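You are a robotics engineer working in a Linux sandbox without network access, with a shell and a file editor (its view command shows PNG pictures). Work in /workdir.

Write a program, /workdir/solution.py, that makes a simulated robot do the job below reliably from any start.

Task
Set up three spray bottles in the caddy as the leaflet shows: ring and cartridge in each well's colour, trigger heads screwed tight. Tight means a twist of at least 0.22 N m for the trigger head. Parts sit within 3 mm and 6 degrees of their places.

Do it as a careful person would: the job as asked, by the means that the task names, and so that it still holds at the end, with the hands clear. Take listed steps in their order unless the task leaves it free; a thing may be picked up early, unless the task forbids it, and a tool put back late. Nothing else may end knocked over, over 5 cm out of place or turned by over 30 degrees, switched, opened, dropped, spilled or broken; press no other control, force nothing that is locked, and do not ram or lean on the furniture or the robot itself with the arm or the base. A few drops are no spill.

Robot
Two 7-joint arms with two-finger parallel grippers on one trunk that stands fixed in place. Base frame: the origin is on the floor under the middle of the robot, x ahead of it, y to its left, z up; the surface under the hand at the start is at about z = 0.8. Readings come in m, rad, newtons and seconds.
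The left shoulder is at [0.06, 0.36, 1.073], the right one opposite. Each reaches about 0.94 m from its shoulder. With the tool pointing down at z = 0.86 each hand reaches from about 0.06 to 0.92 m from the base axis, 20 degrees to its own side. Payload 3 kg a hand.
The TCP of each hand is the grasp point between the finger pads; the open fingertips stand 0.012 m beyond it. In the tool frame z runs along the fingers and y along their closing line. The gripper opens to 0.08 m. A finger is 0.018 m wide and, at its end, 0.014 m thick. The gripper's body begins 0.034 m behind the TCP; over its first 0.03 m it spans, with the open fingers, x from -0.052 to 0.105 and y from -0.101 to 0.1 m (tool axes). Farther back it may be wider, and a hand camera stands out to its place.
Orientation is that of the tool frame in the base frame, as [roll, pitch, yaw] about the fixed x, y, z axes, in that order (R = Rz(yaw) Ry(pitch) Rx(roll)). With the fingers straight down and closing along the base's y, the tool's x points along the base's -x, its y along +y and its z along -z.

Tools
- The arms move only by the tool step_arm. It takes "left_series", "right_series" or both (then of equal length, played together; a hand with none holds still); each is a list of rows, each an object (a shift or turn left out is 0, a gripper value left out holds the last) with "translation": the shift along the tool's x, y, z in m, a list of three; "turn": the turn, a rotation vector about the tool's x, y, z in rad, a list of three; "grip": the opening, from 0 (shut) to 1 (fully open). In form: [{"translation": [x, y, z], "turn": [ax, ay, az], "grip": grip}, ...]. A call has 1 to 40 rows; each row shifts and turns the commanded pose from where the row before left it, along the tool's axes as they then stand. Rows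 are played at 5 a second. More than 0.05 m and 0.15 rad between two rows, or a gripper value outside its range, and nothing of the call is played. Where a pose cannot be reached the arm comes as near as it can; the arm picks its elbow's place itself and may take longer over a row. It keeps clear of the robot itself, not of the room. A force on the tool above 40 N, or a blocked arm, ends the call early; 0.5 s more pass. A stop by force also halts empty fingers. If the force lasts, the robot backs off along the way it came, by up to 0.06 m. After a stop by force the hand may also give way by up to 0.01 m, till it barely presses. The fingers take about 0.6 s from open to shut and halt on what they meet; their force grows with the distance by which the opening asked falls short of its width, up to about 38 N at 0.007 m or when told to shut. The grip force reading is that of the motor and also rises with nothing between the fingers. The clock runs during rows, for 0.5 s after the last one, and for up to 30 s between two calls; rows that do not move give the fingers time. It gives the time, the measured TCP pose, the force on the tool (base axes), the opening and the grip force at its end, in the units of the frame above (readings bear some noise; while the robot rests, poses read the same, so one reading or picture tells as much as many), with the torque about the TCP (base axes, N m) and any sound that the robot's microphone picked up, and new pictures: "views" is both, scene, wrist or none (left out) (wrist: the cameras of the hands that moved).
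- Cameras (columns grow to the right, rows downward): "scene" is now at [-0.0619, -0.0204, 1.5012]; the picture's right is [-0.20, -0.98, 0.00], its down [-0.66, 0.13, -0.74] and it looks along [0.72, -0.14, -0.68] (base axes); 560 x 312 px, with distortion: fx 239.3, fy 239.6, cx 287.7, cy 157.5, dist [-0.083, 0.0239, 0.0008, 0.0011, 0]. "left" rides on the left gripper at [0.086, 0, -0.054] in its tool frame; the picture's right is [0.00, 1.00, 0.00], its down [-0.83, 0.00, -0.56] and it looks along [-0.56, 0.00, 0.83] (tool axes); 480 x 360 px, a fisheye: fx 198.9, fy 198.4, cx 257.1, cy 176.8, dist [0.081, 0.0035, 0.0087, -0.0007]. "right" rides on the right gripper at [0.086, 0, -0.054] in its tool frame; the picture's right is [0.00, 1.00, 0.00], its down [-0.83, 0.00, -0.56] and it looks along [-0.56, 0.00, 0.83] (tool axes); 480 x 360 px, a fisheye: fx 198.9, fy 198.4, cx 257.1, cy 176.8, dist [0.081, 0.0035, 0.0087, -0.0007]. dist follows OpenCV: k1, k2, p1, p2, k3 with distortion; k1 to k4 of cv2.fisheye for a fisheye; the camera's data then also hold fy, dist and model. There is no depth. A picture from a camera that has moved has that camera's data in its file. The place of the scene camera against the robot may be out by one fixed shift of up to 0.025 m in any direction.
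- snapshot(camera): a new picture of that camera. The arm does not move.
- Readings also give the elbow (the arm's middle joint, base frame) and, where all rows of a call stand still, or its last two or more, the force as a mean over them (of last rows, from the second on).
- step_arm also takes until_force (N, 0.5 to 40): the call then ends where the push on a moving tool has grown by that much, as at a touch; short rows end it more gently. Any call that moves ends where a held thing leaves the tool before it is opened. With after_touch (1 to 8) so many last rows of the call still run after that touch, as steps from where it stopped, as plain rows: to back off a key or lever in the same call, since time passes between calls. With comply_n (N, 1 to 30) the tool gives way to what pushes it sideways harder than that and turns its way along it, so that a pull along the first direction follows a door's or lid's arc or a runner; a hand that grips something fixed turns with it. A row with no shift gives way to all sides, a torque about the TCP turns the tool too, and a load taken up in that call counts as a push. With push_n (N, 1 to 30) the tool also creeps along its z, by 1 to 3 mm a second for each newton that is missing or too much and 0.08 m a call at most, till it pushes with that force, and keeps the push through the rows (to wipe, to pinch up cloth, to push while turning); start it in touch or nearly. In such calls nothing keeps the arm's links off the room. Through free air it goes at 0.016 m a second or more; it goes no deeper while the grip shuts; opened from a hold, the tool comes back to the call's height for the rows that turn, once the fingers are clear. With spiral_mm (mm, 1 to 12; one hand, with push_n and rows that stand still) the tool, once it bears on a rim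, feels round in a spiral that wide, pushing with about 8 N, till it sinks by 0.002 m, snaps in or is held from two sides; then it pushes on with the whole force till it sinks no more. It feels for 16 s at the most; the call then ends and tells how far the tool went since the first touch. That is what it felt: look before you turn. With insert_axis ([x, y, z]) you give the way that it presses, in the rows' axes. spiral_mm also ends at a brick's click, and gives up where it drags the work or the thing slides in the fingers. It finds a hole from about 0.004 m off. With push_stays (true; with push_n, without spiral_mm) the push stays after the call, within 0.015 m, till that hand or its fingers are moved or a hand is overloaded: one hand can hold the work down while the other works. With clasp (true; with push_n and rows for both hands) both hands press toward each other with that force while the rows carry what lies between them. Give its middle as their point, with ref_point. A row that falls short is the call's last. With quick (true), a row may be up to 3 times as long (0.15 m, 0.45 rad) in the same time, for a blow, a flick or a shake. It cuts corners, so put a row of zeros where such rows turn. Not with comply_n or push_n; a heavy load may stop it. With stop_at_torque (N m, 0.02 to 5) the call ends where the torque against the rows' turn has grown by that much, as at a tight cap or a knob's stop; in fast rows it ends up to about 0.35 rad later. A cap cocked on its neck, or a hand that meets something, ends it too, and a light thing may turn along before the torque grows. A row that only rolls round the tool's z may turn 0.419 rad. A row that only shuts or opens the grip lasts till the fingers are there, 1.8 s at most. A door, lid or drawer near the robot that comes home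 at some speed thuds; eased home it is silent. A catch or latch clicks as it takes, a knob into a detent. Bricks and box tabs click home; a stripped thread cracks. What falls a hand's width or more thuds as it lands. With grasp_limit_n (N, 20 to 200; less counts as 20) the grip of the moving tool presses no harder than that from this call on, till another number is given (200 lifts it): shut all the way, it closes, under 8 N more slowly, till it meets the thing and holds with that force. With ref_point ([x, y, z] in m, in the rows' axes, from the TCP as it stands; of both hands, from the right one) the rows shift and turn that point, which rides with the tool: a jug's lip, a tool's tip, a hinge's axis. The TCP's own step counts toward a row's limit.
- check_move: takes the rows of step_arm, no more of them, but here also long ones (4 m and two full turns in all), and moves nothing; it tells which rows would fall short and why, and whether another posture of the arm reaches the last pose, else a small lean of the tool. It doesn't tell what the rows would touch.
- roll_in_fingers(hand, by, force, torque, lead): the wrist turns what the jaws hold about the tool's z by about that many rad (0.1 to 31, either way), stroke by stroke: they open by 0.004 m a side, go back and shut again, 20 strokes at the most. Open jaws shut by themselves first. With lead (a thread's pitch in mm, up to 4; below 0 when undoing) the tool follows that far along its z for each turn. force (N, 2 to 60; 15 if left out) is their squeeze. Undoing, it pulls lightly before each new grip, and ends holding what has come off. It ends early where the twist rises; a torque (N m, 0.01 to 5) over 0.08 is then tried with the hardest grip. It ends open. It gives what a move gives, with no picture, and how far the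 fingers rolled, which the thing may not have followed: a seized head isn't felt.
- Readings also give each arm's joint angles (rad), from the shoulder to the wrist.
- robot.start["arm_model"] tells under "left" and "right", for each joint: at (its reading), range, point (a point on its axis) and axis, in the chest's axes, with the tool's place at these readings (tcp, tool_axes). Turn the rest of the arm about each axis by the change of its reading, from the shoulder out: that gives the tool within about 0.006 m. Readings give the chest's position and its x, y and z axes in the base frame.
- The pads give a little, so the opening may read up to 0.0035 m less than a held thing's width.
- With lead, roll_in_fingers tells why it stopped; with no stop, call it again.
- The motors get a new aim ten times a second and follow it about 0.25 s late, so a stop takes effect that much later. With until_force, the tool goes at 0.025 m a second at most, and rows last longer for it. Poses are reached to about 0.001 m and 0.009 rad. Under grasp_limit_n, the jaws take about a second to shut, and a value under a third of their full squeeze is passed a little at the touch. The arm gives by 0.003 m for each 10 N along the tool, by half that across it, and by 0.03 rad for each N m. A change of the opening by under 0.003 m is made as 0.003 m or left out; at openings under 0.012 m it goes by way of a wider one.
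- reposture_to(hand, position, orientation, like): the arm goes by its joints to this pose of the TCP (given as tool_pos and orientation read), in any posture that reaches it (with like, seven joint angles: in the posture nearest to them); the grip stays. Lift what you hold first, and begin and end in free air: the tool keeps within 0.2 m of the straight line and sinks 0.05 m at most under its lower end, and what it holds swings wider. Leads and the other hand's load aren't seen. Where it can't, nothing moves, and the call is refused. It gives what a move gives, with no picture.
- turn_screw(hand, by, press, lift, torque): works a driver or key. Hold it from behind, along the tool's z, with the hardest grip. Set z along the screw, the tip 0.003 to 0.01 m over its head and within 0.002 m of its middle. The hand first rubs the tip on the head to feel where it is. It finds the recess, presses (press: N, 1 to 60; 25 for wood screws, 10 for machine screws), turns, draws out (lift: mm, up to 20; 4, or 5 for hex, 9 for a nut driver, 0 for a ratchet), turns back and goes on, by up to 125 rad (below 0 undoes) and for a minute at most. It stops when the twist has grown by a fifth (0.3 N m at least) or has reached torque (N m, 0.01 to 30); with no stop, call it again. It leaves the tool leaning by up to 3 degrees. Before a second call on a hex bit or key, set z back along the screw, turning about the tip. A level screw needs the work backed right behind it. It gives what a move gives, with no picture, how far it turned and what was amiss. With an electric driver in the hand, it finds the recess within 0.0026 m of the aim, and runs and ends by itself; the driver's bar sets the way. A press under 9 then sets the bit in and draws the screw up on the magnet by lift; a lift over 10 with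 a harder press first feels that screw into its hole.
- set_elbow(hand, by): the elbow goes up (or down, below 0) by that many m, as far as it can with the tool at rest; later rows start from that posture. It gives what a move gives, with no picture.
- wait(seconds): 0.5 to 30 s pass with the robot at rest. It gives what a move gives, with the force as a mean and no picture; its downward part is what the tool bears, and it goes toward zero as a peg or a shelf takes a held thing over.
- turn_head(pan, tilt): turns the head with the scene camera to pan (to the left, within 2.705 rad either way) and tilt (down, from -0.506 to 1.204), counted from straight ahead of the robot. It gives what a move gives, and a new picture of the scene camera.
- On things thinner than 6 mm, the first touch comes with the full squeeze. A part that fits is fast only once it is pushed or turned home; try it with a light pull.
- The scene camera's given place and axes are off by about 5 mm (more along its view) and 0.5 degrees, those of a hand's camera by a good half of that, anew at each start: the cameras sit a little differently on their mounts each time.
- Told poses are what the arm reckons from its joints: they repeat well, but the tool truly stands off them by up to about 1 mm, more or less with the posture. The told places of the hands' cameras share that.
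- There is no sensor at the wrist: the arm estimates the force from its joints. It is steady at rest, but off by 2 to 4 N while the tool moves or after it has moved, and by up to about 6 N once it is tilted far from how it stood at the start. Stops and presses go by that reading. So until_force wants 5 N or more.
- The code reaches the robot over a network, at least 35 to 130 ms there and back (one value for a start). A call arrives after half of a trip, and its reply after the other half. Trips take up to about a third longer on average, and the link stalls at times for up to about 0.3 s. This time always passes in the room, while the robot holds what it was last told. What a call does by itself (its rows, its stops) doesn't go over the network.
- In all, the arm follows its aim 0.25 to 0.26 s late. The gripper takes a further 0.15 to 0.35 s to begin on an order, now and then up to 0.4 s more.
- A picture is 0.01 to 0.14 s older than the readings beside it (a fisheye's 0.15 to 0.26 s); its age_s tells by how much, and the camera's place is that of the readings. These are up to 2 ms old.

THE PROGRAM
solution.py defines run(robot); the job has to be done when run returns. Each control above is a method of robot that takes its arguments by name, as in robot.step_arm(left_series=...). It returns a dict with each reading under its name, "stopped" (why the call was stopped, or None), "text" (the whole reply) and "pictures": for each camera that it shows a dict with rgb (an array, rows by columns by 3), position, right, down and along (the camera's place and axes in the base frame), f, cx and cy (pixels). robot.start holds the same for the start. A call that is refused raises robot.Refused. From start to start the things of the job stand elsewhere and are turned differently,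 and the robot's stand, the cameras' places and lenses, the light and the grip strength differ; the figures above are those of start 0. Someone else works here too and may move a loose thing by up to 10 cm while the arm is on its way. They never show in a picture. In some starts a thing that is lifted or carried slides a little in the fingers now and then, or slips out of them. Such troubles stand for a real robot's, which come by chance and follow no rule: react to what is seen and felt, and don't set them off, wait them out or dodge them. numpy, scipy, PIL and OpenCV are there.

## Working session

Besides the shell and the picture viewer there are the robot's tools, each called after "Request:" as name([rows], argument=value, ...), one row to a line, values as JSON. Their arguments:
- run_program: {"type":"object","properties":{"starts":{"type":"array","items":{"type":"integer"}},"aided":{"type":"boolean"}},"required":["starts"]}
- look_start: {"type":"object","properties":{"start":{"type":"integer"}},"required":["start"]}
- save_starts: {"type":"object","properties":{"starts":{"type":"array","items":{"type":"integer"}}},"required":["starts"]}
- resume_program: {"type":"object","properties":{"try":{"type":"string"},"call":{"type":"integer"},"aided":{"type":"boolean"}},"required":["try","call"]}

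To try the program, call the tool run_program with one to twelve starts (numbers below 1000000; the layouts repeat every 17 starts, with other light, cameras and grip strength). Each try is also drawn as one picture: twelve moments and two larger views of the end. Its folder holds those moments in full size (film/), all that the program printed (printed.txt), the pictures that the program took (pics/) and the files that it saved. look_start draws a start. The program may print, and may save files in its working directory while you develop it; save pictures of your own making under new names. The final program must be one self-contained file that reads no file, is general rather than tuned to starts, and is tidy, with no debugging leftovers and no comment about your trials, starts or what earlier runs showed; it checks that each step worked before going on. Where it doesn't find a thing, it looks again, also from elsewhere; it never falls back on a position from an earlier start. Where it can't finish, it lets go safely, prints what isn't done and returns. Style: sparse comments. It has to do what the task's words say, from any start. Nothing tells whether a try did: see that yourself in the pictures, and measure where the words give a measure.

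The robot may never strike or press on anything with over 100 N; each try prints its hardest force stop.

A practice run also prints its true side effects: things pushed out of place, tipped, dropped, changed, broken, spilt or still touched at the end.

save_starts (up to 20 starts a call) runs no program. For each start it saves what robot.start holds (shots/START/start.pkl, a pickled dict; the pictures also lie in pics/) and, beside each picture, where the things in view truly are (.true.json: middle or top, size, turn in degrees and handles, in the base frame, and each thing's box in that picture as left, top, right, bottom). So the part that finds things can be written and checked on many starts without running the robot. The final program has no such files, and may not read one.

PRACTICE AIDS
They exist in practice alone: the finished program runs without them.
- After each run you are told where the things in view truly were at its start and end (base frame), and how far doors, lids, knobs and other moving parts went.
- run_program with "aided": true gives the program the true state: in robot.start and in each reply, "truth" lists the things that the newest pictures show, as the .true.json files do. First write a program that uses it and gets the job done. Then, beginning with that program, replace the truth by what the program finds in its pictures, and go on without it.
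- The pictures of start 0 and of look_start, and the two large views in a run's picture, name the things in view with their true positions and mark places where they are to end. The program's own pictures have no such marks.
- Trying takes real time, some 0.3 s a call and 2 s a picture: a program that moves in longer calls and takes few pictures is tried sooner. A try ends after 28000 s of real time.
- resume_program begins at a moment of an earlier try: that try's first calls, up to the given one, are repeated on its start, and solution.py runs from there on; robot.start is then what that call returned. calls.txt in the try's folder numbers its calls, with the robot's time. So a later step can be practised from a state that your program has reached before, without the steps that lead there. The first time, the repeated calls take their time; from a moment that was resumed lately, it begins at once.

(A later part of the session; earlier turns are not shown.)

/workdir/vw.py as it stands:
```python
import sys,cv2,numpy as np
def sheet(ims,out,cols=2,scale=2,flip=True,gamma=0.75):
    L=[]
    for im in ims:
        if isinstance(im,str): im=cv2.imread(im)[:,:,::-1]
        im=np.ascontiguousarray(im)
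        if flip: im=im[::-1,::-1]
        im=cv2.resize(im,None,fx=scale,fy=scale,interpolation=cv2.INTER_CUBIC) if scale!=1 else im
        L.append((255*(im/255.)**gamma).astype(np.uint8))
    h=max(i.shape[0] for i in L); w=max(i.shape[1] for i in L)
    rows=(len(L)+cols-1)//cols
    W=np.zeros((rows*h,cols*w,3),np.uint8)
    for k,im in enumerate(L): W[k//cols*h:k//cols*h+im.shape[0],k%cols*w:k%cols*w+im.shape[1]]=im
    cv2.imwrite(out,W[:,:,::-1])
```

```bash
cd /workdir && cat src/c_search.py; cat dev.py; cat ed.py
```

```text
# ---------------------------------------------------------------- finding things

CELL, LEVEL = 2.5 * MM, 4 * MM
LYING = {"bottle": 90, "cartridge": 86, "head": 101}


class Mosaic:
    """The views laid over each other on level planes: five tones and the doubled edge angle."""

    def __init__(self, views, low, high):
        self.views, self.low, self.levels = views, np.asarray(low[:2]), {}
        self.size = 4 * np.ceil((np.asarray(high[:2]) - self.low) / CELL / 4).astype(int)

    def level(self, k):
        if k not in self.levels:
            i, j = np.mgrid[1.5:self.size[0]:4, 1.5:self.size[1]:4]
            points = np.dstack([self.low[0] + CELL * i, self.low[1] + CELL * j, np.full(i.shape, k * LEVEL)])
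            total, weights = 0.0, 1.0
            for view in self.views:
                near = np.linalg.norm(points - view.T[:3, 3], axis=2, keepdims=True) ** -4
                fine = cv2.resize(np.dstack([view.project(points), near]).astype(np.float32), None, fx=4, fy=4)
                uv = fine[..., :2]
                weight = fine[..., 2] * cv2.erode(sample(view.valid, uv), None)
                rgb = sample(view.rgb, uv)
                gx, gy = (cv2.Sobel(rgb, -1, *order, scale=0.125) for order in ((0, 1), (1, 0)))
                xx, yy, xy = (cv2.transform(product, np.ones((1, 3))) for product in (gx * gx, gy * gy, gx * gy))
                edge = np.dstack([xx - yy, 2 * xy]) / (xx + yy + np.float32(2 * view.grain) ** 2)[..., None]
                total = total + weight[..., None] * np.dstack([sample(view.tones, uv), edge])
                weights = weights + weight
            mean = cv2.GaussianBlur(total / weights[..., None], (0, 0), 0.8)
            self.levels[k] = np.ascontiguousarray(np.moveaxis(mean, 2, 0))
        return self.levels[k]

    def gather(self, points, channel, weights):
        """The weighted sum of a channel over the points, moved from the origin to each cell."""
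        cells, index = np.unique(np.round(points / (CELL, CELL, LEVEL)).astype(int), axis=0, return_inverse=True)
        total = np.zeros(self.size, np.float32)
        nx, ny = self.size
        for (i, j, k), weight in zip(cells, np.bincount(index.ravel(), weights).astype(np.float32)):
            total[max(-i, 0):nx - max(i, 0), max(-j, 0):ny - max(j, 0)] += (
                weight * self.level(k)[channel, max(i, 0):nx + min(i, 0), max(j, 0):ny + min(j, 0)])
        return total

    def mean(self, points, channel):
        points = points[::len(points) // 30 + 1]
        return self.gather(points, channel, np.ones(len(points)) / len(points)) if len(points) else 0.0

    def match(self, body):
        shape, R = body.shape, body.T[:3, :3]
        bulk = np.linalg.norm(shape.point - shape.middle, axis=1) < (65 * MM if body.kind == "head" else 1)
        seen, rim = shape.outline(carry(inv(body.T), body.centre + Z))
        seen, rim = seen[bulk[seen]], rim[bulk[seen]]
        run = shape.tangent[seen] @ R.T
        across = unit(np.cross(run, Z))
        across *= np.sign(np.sum(across * (shape.out[seen] @ R.T), 1))[:, None]
        points, angle = carry(body.T, shape.point[seen]), 2 * heading(across)
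        flat = np.linalg.norm(run[:, :2], axis=1)
        flat /= flat.sum()
        score = self.gather(points, 5, flat * np.cos(angle)) + self.gather(points, 6, flat * np.sin(angle))
        inside = carry(body.T, shape.point - 2 * MM * shape.out)
        for channel in sorted(set(shape.channel) - {-1}, reverse=True) if shape.opaque else ():
            own = self.mean(inside[bulk & (shape.channel == channel)], channel)
            score += own - self.mean((points + 5 * MM * across)[rim & (shape.channel[seen] == channel)], channel)
            if channel < len(COLOURS):
                score *= np.minimum(4 * own, 1)
        return score

    def peaks(self, name, poses, count, allowed=None):
        """The best matches of the named thing, lying in one of the poses."""
        scores = np.array([self.match(Body(name, T)) for T in poses])
        attitudes = np.array([np.r_[T[:3, 2], T[2, :3]] for T in poses])
        places = self.low + CELL * np.dstack(np.indices(self.size))
        if allowed is not None:
            scores[:, ~allowed(places)] = -np.inf
        found = []
        for _ in range(count):
            k, i, j = np.unravel_index(scores.argmax(), scores.shape)
            found.append(Body(name, pose(np.r_[places[i, j], 0]) @ poses[k]))
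            alike = np.linalg.norm(attitudes - attitudes[k], axis=1) < 0.6
            scores[alike, max(i - 8, 0):i + 9, max(j - 8, 0):j + 9] = -np.inf
        return found


def resting(name, tipped, floor, yaws):
    """Poses of a thing with its middle over the origin and its lowest point on the floor (degrees)."""
    shape, poses = SHAPES[name], []
    for side in (-90, 90) if name == "head" else (0,):
        attitude = turn(Y, tipped * DEG) @ turn(Z, side * DEG)
        x, y, _ = carry(attitude, shape.middle)
        T = pose((-x, -y, floor - carry(attitude, shape.corners)[:, 2].min())) @ attitude
        poses += [turn(Z, yaw * DEG) @ T for yaw in yaws]
    return poses


def rests(name, usual):
    """Groups of poses in which a part usually lies, or else may lie."""
    def tipped(angle, floor, step):
        return resting(name, angle, floor, range(0, 360, step))

    kind = name.split()[-1]
    if usual:
        return [tipped(LYING["head"], MAT, 12) if kind == "head" else
                resting(name, 0, MAT, range(0, 90, 15) if kind == "bottle" else [0])]
    if kind == "ring":
        return [tipped(0, COUNTER, 360) + tipped(28, COUNTER, 45)]
    if kind == "cartridge":
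        return [tipped(86, COUNTER, 20) + tipped(86, MAT, 20), tipped(180, MAT, 360) + tipped(0, COUNTER, 360)]
    if kind == "bottle":
        return [tipped(20, COUNTER, 30), tipped(90, COUNTER, 12), tipped(90, MAT, 12)]
    return [tipped(101, MAT, 12), tipped(89, COUNTER, 12) + tipped(101, COUNTER, 12), tipped(114, COUNTER, 12)]


def nearest_views(body, views, count=5):
    def worth(view):
        uv = view.project(carry(body.T, body.shape.point[::7]))
        return sample(view.valid, uv[:, None]).mean() / np.linalg.norm(body.centre - view.T[:3, 3]) ** 2

    return sorted((view for view in views if worth(view) > 1), key=worth, reverse=True)[:count]


def overlap(a, b):
    if np.linalg.norm(a.centre - b.centre) > a.shape.radius + b.shape.radius:
        return False
    points = carry(inv(b.T) @ a.T, np.array([piece.centre for piece in a.shape.pieces] + [a.shape.middle]))
    return any((piece.depth(points) > 0).any() for piece in b.shape.pieces)


def settle(body, views, others, reaches=COARSE):
    """Fits a loose part freely, and then flat on the mat if the pictures allow that."""
    body.views = nearest_views(body, views)
    fit([body], body.views, FREE, reaches, others)
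    body.score = support(body, body.views, others)
    if body.kind != "head" and lean(body.T) < 14 * DEG and abs(body.T[2, 3] - MAT) < 6 * MM:
        flat = body.at(pose(np.r_[body.centre[:2], MAT]) @ turn(Z, heading(body.T[:3, 0])))
        fit([flat], body.views, FLAT, FINE, others)
        score = support(flat, body.views, others)
        if score > body.score - 0.05:
            body.T, body.score = flat.T, score


def polish(body, views, others):
    """Fits a part that does not stand flat again from turned poses, and keeps the best."""
    if lean(body.T) > 1 * DEG:
        about, begin = pose(carry(body.T, body.shape.middle)), body.T
        for axis in np.vstack([np.eye(3), -np.eye(3)]):
            other = body.at(about @ turn(axis, (10 if body.kind == "head" else 22) * DEG) @ inv(about) @ begin)
            settle(other, views, others)
            if other.score > body.score + 0.01:
                body.T, body.score, body.views = other.T, other.score, other.views


def search(names, views, known, board, around=None):
    """Finds as many of the named parts as it can; also gives the best of the rejected guesses."""
    def allowed(places):
        local = (places - board.T[:2, 3]) @ board.T[:2, :2]
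        free = (abs(local[..., 0]) < 0.215) & (abs(local[..., 1]) < 0.56)
        for body in known + found:
            if body.kind in PARTS:
                free &= np.linalg.norm(places - carry(body.T, body.shape.middle)[:2], axis=2) > 22 * MM
        return free

    def fits_in(body):
        return body.name in missing and not any(
            overlap(body, other) or other.kind in PARTS and overlap(other, body) for other in known + found)

    middle, span = (board.T[:3, 3], (0.27, 0.6, 0)) if around is None else (around, (0.2, 0.2, 0))
    mosaic = Mosaic(views, middle - span, middle + span)
    missing, found, candidates = list(names), [], []
    for usual in (True, False):
        for name in sorted(set(missing)):
            for poses in rests(name, usual):
                for body in mosaic.peaks(name, poses, missing.count(name) + (2 if usual else 4), allowed):
                    if fits_in(body):
                        settle(body, views, known + found)
                        candidates.append(body)
        candidates.sort(key=lambda body: -body.score)
        for body in candidates:
            if body.score > body.shape.enough + 0.12 * usual and fits_in(body):
                polish(body, views, known + found)
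                found.append(body)
                missing.remove(body.name)
    return found, [body for body in candidates if fits_in(body)]


def locate(body, views, others=(), yaws=range(-40, 41, 4), anew=False):
    """Fits the caddy or the board, searching around its pose if it is not there. Tells if it was found."""
    def guesses():
        if not anew:
            yield body.at(body.T)
        if yaws:
            poses = [pose(MAT * Z, body.T[:3, :3]) @ turn(Z, yaw * DEG) for yaw in yaws]
            span = 0.22 + body.shape.radius
            yield from Mosaic(views, body.T[:3, 3] - span, body.T[:3, 3] + span).peaks(body.name, poses, 4)

    for guess in guesses():
        fit([guess], views, FLAT, COARSE, others)
        if support(guess, views, others) > body.shape.enough:
            body.T = guess.T
            return True
    return False


def locate_leaflet(board, views):
    guesses = [Body("leaflet", board.T @ pose((x, y, COUNTER - MAT)) @ turn(Z, yaw * DEG))
               for x in (-0.04, 0, 0.04) for y in (0.62, 0.65, 0.68) for yaw in (-12, -4, 4, 12)]
    for guess in guesses:
        fit([guess], views, 3 * FLAT, (20, 14, 9, 6, 4))
        guess.score = support(guess, views)
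    return max(guesses, key=lambda guess: guess.score)


def read_labels(caddy, views):
    """Turns the caddy's frame so that the labels lie at its -x, and gives the colour of each well."""
    patch, readings = block((-33, -31, -29), range(-14, 15, 2), [0]), []
    for T in (caddy.T, caddy.T @ turn(Z, np.pi)):
        tints = np.zeros((len(WELLS), len(COLOURS)))
        for view, (k, well) in itertools.product(views, enumerate(WELLS)):
            uv = view.project(carry(T, (patch + well) * MM))[:, None]
            tints[k] += (sample(view.tones[..., :3], uv)[:, 0] * sample(view.valid, uv)).mean(0) / len(views)
        readings += [(tints[range(3), order].min(), T, order) for order in itertools.permutations(range(3))]
    tint, caddy.T, order = max(readings, key=lambda reading: reading[0])
    return [COLOURS[k] for k in order] if tint > 0.02 else None
import pickle,glob,os,time,sys
import numpy as np, cv2
np.set_printoptions(suppress=True,linewidth=200,precision=4)
for f in sorted(glob.glob('/workdir/src/*.py')): exec(compile(open(f).read(),f,'exec'))
from vw import sheet
SEAT0=pose((.0862,0,-.0542),Rotation.from_matrix(np.c_[[0,1,0],[-.829,0,-.559],[-.559,0,.829]]).as_matrix())@turn(X,-.2*DEG)
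def load(run,widths=None,mounts=None):
    if isinstance(run,int): run=os.path.basename((glob.glob(f'/workdir/runs/018_start{run}')+glob.glob(f'/workdir/runs/019_start{run}'))[0])
    S=pickle.load(open(f'/workdir/runs/{run}/shots.pkl','rb'))
    M=mounts or {'left':np.zeros(6),'right':np.zeros(6)}
    V=[]
    for i,s in enumerate(S):
        v=View(s,pose(*s['tool']),0.08 if widths is None else widths[i],SEAT0,M[s['hand']]); v.raw=s['rgb']; v.tag=s['tag']; v.truth=s['truth']; v.hand=s['hand']; V.append(v)
    th={(t['name'],tuple(t['centre'])):t for s in S for t in (s['truth'] or [])}
    return V,M,list(th.values())
def draw(v,bodies,k=3,crop=None,others=(),found=False,gamma=0.75):
    im=cv2.resize((255*np.clip(v.rgb/1.3,0,1)**gamma).astype(np.uint8),None,fx=k,fy=k,interpolation=cv2.INTER_CUBIC)
    for b in bodies:
        e=Edges(b,v,2,[o for o in list(bodies)+list(others) if o is not b])
        if not e.count: continue
        for p,n,m,t in zip(e.uv,e.normal,e.miss,e.trust):
            cv2.circle(im,tuple(np.round(((p+.5)*k-.5)*4).astype(int)),3,(255,255,0) if t*np.exp(-(m/.9)**2)>.4 else (255,0,255),-1,shift=2)
    if crop is not None:
        c,r=crop; c=v.project(np.array(c)); im=cv2.getRectSubPix(im,(int(2*r*k),int(2*r*k)),tuple(map(float,c*k)))
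    return im
def undump(d):
    def B(x):
        b = Body(x[0], x[1]); b.moves = x[2]; return b
    fixed = [B(x) for x in d["fixed"]]; sc = Scene(B(d["board"]), fixed[0]); sc.fixed, sc.zones, sc.thread = fixed, d["zones"], d["thread"]
    sc.loose = [B(x) for x in d["loose"]]
    for place, colour, parts in d["wells"]:
        w = Well(sc.caddy, place, colour); w.parts = {b.kind: b for b in map(B, parts)}; sc.wells.append(w)
    return sc
_RUN={}
def rundata(run):
    if run not in _RUN: _RUN[run]=pickle.load(open(f'/workdir/runs/{run}/dev.pkl','rb'))
    return _RUN[run]
def shot(run,i):
    s=rundata(run)[1][i]; p=dict(s['picture']); p['rgb']=cv2.imdecode(p['rgb'],1)
    m=np.zeros(6) if not s['scene'] else s['scene']['mounts'][s['hand']=='left'].copy()
    v=View(p,s['tool'],s['width'],s.get('seat',SEAT0),m); v.raw=p['rgb']; v.truth=s['truth']; v.hand=s['hand']; v.call=s['call']
    v.scene=undump(s['scene']) if s['scene'] else None
    v.held=Body(s['held'][0],s['tool']@s['held'][1]) if s['held'] else None
    return v
_CAL={}
def recal(run):
    if run not in _CAL:
        M={'left':np.zeros(6),'right':np.zeros(6)}; sc=undump(rundata(run)[0][0]); V=[shot(run,i) for i in range(1,11)]
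        for v in V: v.mount=M[v.hand]
        pv=[pad_view([v for v in V if v.hand==h]) for h in M]
        for r in (COARSE,FINE): fit([sc.caddy,sc.board],V,FLAT,r,pad_views=pv)
        _CAL[run]=M
    return _CAL[run]
def cshot(run,i):
    v=shot(run,i); v.mount=recal(run)[v.hand]; return v
KEY={"caddy": "bottle caddy", "board": "bottle caddy board", "bottle": "square bottle", "head": "trigger head"}
def true_of(b,truth):
    key=KEY.get(b.name); L=[t for t in truth or [] if (t["name"] == key if key else t["name"].startswith(b.name.split()[0]) and t["name"].endswith(b.kind))]
    return min(L,key=lambda t:np.linalg.norm(b.centre-t['centre'])) if L else None
def sub(p,*pairs):
    p=p if '.' in p else __import__('glob').glob('/workdir/src/'+p+'_*.py')[0]; s=open(p).read()
    for a,b in zip(pairs[::2],pairs[1::2]):
        assert s.count(a)==1,(p,a,s.count(a)); s=s.replace(a,b)
    open(p,'w').write(s)
def cut(p,a,b,new):
    p=p if '.' in p else __import__('glob').glob('/workdir/src/'+p+'_*.py')[0]
    s=open(p).read(); i=s.index(a); j=s.index(b,i) if b else len(s); open(p,'w').write(s[:i]+new+s[j:])
```

```bash
cd /workdir && ls runs | tail -8; grep -n "" runs/023_start16/log.txt | tail -32 | cut -c1-210; echo; grep -n "" runs/023_start6/log.txt | tail -30 | cut -c1-210
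```

```text
022_start5
022_start8
023_start10
023_start13
023_start16
023_start5
023_start6
023_start8
78:[290 618s c152]   enter True left 0.7 w34.7 err[ 0.3 -0.5  0.1] tilt 0/0 yaw -74.0
79:[292 624s c152]   slide off [-0.9 -0.8 -1.4] [-0.  0. -0.] [-4.1 -1.6 -1.9]
80:[294 625s c152]   track head #52 s0.72 d[-0.8  1.1] -0.2 err[-0.9  1.1 -0.6] tilt 0/0 yaw -75.0
81:[294 625s c152] PLAN head [ 101 -123   81] -> well [ -34 -100   18] right cost 7 rough False w21 o44 z149 tilt 0/0
82:[302 638s c153]   track head #53 s0.69 d[ 0.4 -1. ] 0.8 err[-0.5  0.2 -0.6] tilt 0/0 yaw -75.0
83:[304 642s c153]   stop: step_arm stopped in row 1 (right hand): the force on the tool passed its limit at 40 N (the reading
84:[309 655s c155]   tube s0.14 [0. 0. 0.] [0. 0. 0.]
85:[309 655s c155]   grip #54 w19.1 s0.13 [0. 0. 0.] [0. 0. 0.] err[-83.7  34.9 146.7] tilt 0/0 yaw -74.0
86:[309 655s c155]   track caddy #54 s0.80 d[ 0.5 -0.1] -0.1 err[ 0.5 -0.1 -1.1] tilt 0/0 yaw -90.0
87:[309 655s c155]   track green cartridge #54 s0.84 d[-0.6 -0.1] 0.0 err[ 0.2 -0.3 -0.1] tilt 0/0 yaw 167.0
88:[312 668s c155]   enter True left 0.4 w19.1 err[-83.7  34.9 146.7] tilt 0/0 yaw -74.0
89:[312 668s c155]   SCREW from -104.1 z0.9797 j7 -1.08
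90:[313 672s c155]   twist 174 z0.9461 tq -0.12 w18.7
91:[314 679s c155] TROUBLE the fingers lost the head while screwing it on
92:[328 703s c158] Traceback (most recent call last):
93:  File "solution.py", line 2019, in run
94:    try: job.run(); log("END")
95:         ~~~~~~~^^
96:  File "solution.py", line 1559, in run
97:    self.recover()
98:    ~~~~~~~~~~~~^^
99:  File "solution.py", line 1583, in recover
100:    self.review(point)
101:    ~~~~~~~~~~~^^^^^^^
102:  File "solution.py", line 1469, in review
103:    scene.loose += self.heads_in_posts(views)[:scene.missing().count("head")]
104:                   ~~~~~~~~~~~~~~~~~~~^^^^^^^
105:  File "solution.py", line 1490, in heads_in_posts
106:    found += [head] * (head.score > head.shape.enough)
107:             ~~~~~~~^~~~~~~~~~~~~~~~~~~~~~~~~~~~~~~~~~
108:TypeError: can't multiply sequence by non-int of type 'numpy.bool'
109:

114:[229 391s c123]   track bottle #43 s0.23 d[ 0.6 -1.5] 0.0 err[ 15.6  -1.2 -51.3] tilt 0/18 yaw 90.0
115:[231 393s c123]   stop: step_arm stopped in row 4 (right hand): F; the 
116:[231 394s c123]   slide off [ 0.9  0.4 18.3] [-0.  -0.   0.1] [1.6 0.6 0.6]
117:[231 394s c123]   enter False left 42.3 w43.1 err[ 1.  -0.3 -2.1] tilt 0/11 yaw 112.0
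118:[234 396s c123]   grip #44 w43.1 s0.19 [0. 0. 0.] [0. 0. 0.] err[ 1.4  0.1 -1.3] tilt 0/12 yaw 112.0
119:[234 396s c123]   track caddy #44 s0.72 d[0.3 0.1] 0.1 err[ 0.1 -0.2 -1.3] tilt 0/0 yaw -90.0
120:[234 396s c123]   track bottle #44 s0.22 d[-0.3 -0.6] -0.0 err[ 17.   -0.2 -50.3] tilt 0/19 yaw 90.0
121:[236 398s c123]   stop: step_arm stopped in row 3 (right hand): F; the 
122:[236 399s c123]   slide off [ 0.3  0.3 18.5] [-0. -0.  0.] [ 0.2  1.9 -0.3]
123:[236 399s c123]   enter False left 42.5 w43.1 err[ 1.4  0.1 -1.3] tilt 0/12 yaw 112.0
124:[239 401s c123]   grip #45 w43.1 s0.19 [0. 0. 0.] [0. 0. 0.] err[ 0.9 -0.1 -2.2] tilt 0/12 yaw 112.0
125:[239 401s c124]   track caddy #45 s0.76 d[-0.5  0.1] -0.0 err[-0.4 -0.1 -1.3] tilt 0/0 yaw -90.0
126:[239 401s c124]   track bottle #45 s0.21 d[ 1.7 -0.2] -0.0 err[ 17.6   0.3 -51.3] tilt 0/20 yaw 90.0
127:[241 403s c124]   stop: step_arm stopped in row 4 (right hand): F; the 
128:[241 404s c124]   slide off [ 1.5  0.4 17.6] [-0.   0.   0.1] [ 1.1  1.1 -0.2]
129:[241 404s c124]   enter False left 41.6 w43.1 err[ 0.9 -0.1 -2.2] tilt 0/12 yaw 112.0
130:[242 405s c124]   slide off [-1.6 -0.3 -0.7] [0.1 0.  0. ] [ 2.2  1.9 -2.1]
131:[244 406s c124]   grip #46 w43.1 s0.18 [0. 0. 0.] [0. 0. 0.] err[ 1.4  0.1 -1.7] tilt 0/13 yaw 112.0
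132:[244 406s c124]   track caddy #46 s0.69 d[-0.  -0.1] -0.0 err[-0.4 -0.2 -1.3] tilt 0/0 yaw -90.0
133:[244 406s c124]   track bottle #46 s0.23 d[-0.1 -1.4] -0.0 err[ 18.7  -1.1 -51.3] tilt 0/20 yaw 90.0
134:[245 408s c124]   slide off [0.5 0.2 1.5] [-0.4  0.1  0. ] [0.  0.8 1.3]
135:[246 408s c124]   stop: step_arm stopped in row 4 (right hand): F; the 
136:[246 410s c124]   slide off [ 1.   0.4 19.3] [-0.4 -0.2 -0.1] [0.1 1.2 0. ]
137:[246 410s c124]   enter False left 43.3 w43.1 err[ 1.4  0.1 -1.7] tilt 0/13 yaw 112.0
138:[247 410s c124] TROUBLE the blue ring does not go into its place
139:[249 415s c128]   stop: reposture_to stopped (right hand): the held thing left the tool; the commanded pose is now the measured heard: thud
140:[249 417s c128] TROUBLE the right arm was stopped (stopped (right hand): the held thing left the tool; the commanded pose is now the measured one)
141:[250 417s c128]   stop: step_arm stopped in row 4 (right hand): F; the 
142:[250 423s c128]   slide off [ 0.5  7.4 51.3] [-0.1 -0.1  0.4] [ 0.9  0.2 -1.5]
143:[253 430s c128] END
```

```bash
cd /workdir && sed -n 1,200p runs/023_start6/log.txt | grep -n "" | sed -n '36,75p' | cut -c1-190; cat runs/023_start16/calls.txt | sed -n '300,306p' | cut -c1-420
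```

```text
36:[142 271s c102] PLAN blue ring [ 74 -27   6] -> well [-34   1  91] right cost 7 rough False w44 o58 z16 tilt 15/15
37:[147 277s c102]   track blue ring #26 s0.75 d[-0.3  0.1] -0.0 err[-0.3  0.   0.2] tilt 0/0 yaw -84.0
38:[150 280s c103]   track blue ring #27 s0.75 d[-0.  -0.1] 0.0 err[-0.4 -0.   0.2] tilt 0/0 yaw -84.0
39:[159 299s c103]   track caddy #28 s0.76 d[-0.2 -0.3] 0.1 err[-0.  -0.4 -1.3] tilt 0/0 yaw -90.0
40:[159 299s c104]   track bottle #28 s0.61 d[-0.2 -0.2] 0.0 err[-0.8  0.2 -0.3] tilt 0/0 yaw 90.0
41:[161 303s c104]   slide off [0.3 0.5 1.7] [-0.1 -0.  -0.4] [ 0.7 -0.2  1.7]
42:[162 303s c104]   stop: step_arm stopped in row 4 (right hand): F; the 
43:[162 304s c104]   slide off [ 0.2  0.3 21.5] [-0.1 -0.1  0.2] [ 0.4  0.7 -0.3]
44:[162 304s c104]   enter False left 21.0 w43.1 err[ 0.1 -0.3 -0.7] tilt 0/0 yaw 112.0
45:[165 307s c104]   grip #29 w43.1 s0.21 [0. 0. 0.] [0. 0. 0.] err[-0.3 -0.1 -1.6] tilt 0/15 yaw 112.0
46:[165 307s c104]   track caddy #29 s0.72 d[ 0.3 -0. ] -0.1 err[ 0.2 -0.4 -1.3] tilt 0/0 yaw -90.0
47:[165 307s c104]   track bottle #29 s0.30 d[-0.1 -0.7] 0.0 err[  3.3  -0.6 -36.3] tilt 0/5 yaw 90.0
48:[166 307s c104]   stop: step_arm stopped in row 4 (right hand): F; the 
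49:[166 309s c104]   slide off [0.5 0.  5.2] [ 0.1  0.3 -0.3] [-0.3  2.7 -1.6]
50:[166 309s c104]   enter False left 47.2 w43.1 err[-0.3 -0.1 -1.6] tilt 0/15 yaw 112.0
51:[169 311s c104]   grip #30 w43.1 s0.16 [0. 0. 0.] [0. 0. 0.] err[ 1.   0.4 -1.6] tilt 0/15 yaw 112.0
52:[169 311s c105]   track caddy #30 s0.75 d[-0.3  0.1] 0.2 err[-0.1 -0.2 -1.3] tilt 0/0 yaw -90.0
53:[169 311s c105]   track bottle #30 s0.19 d[0.7 0.2] 0.0 err[  7.9   0.5 -44.3] tilt 0/7 yaw 90.0
54:[170 311s c105]   stop: step_arm stopped in row 4 (right hand): F; the 
55:[170 313s c105]   slide off [ 0.8 -0.6  4.8] [0.1 0.2 0.1] [-0.4  0.5 -0.8]
56:[170 313s c105]   enter False left 46.8 w43.1 err[ 1.   0.4 -1.6] tilt 0/15 yaw 112.0
57:[173 315s c105]   grip #31 w43.1 s0.13 [0. 0. 0.] [0. 0. 0.] err[ 0.3 -0.3 -1.1] tilt 0/16 yaw 111.0
58:[173 315s c105]   track caddy #31 s0.71 d[ 0.1 -0.1] -0.0 err[ 0.1 -0.4 -1.3] tilt 0/0 yaw -90.0
59:[173 315s c105]   track bottle #31 s0.21 d[-0.2  0.3] -0.0 err[  8.1  -0.5 -45.3] tilt 0/8 yaw 90.0
60:[174 315s c105]   stop: step_arm stopped in row 4 (right hand): F; the 
61:[174 318s c105]   slide off [ 1.  -0.2  5. ] [ 0.1 -0.1  0.2] [0.9 0.9 0.2]
62:[174 318s c105]   enter False left 47.0 w43.1 err[ 0.3 -0.3 -1.1] tilt 0/16 yaw 111.0
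63:[175 319s c105] TROUBLE the blue ring does not go into its place
64:[181 330s c110]   track caddy #33 s0.73 d[0.2 0.2] -0.2 err[ 0.1 -0.5 -1.3] tilt 0/0 yaw -90.0
65:[181 330s c110]   track bottle #33 s0.25 d[0.1 0.6] -0.0 err[  9.4   0.6 -45.3] tilt 0/9 yaw 90.0
66:[182 331s c110]   slide off [1.7 0.5 3.9] [ 0.2 -0.1 -0.2] [0.8 0.4 5.8]
67:[183 331s c110]   stop: step_arm stopped in row 5 (right hand): F; the 
68:[183 333s c110]   slide off [ 1.   0.1 17.3] [-0.  -0.1 -0.3] [ 1.4  1.2 -1. ]
69:[183 333s c110]   enter False left 41.3 w43.1 err[ 0.9 -0.5 -2.5] tilt 0/17 yaw 112.0
70:[186 335s c110]   grip #34 w43.1 s0.35 [ 0.1  0.  -1.9] [-0.   0.1 -0. ] err[ 0.5  0.  -0.7] tilt 0/5 yaw 113.0
71:[186 335s c111]   track caddy #34 s0.73 d[0.  0.2] 0.2 err[ 0.1 -0.3 -1.3] tilt 0/0 yaw -90.0
72:[186 335s c111]   track bottle #34 s0.22 d[3.2 0.4] -0.0 err[ 14.6   0.7 -50.3] tilt 0/12 yaw 90.0
73:[188 337s c111]   stop: step_arm stopped in row 3 (right hand): F; the 
74:[188 338s c111]   slide off [ 0.7 -0.3 19.2] [-0.  -0.2  0.1] [ 0.   1.4 -0.1]
75:[188 338s c111]   enter False left 43.2 w43.1 err[ 0.5  0.  -0.7] tilt 0/5 yaw 113.0
300 636.8 s reposture_to
301 637.9 s wait
302 638.1 s snapshot
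303 641.8 s step_arm
304 642.9 s step_arm
305 648.9 s step_arm
306 651.3 s reposture_to
```

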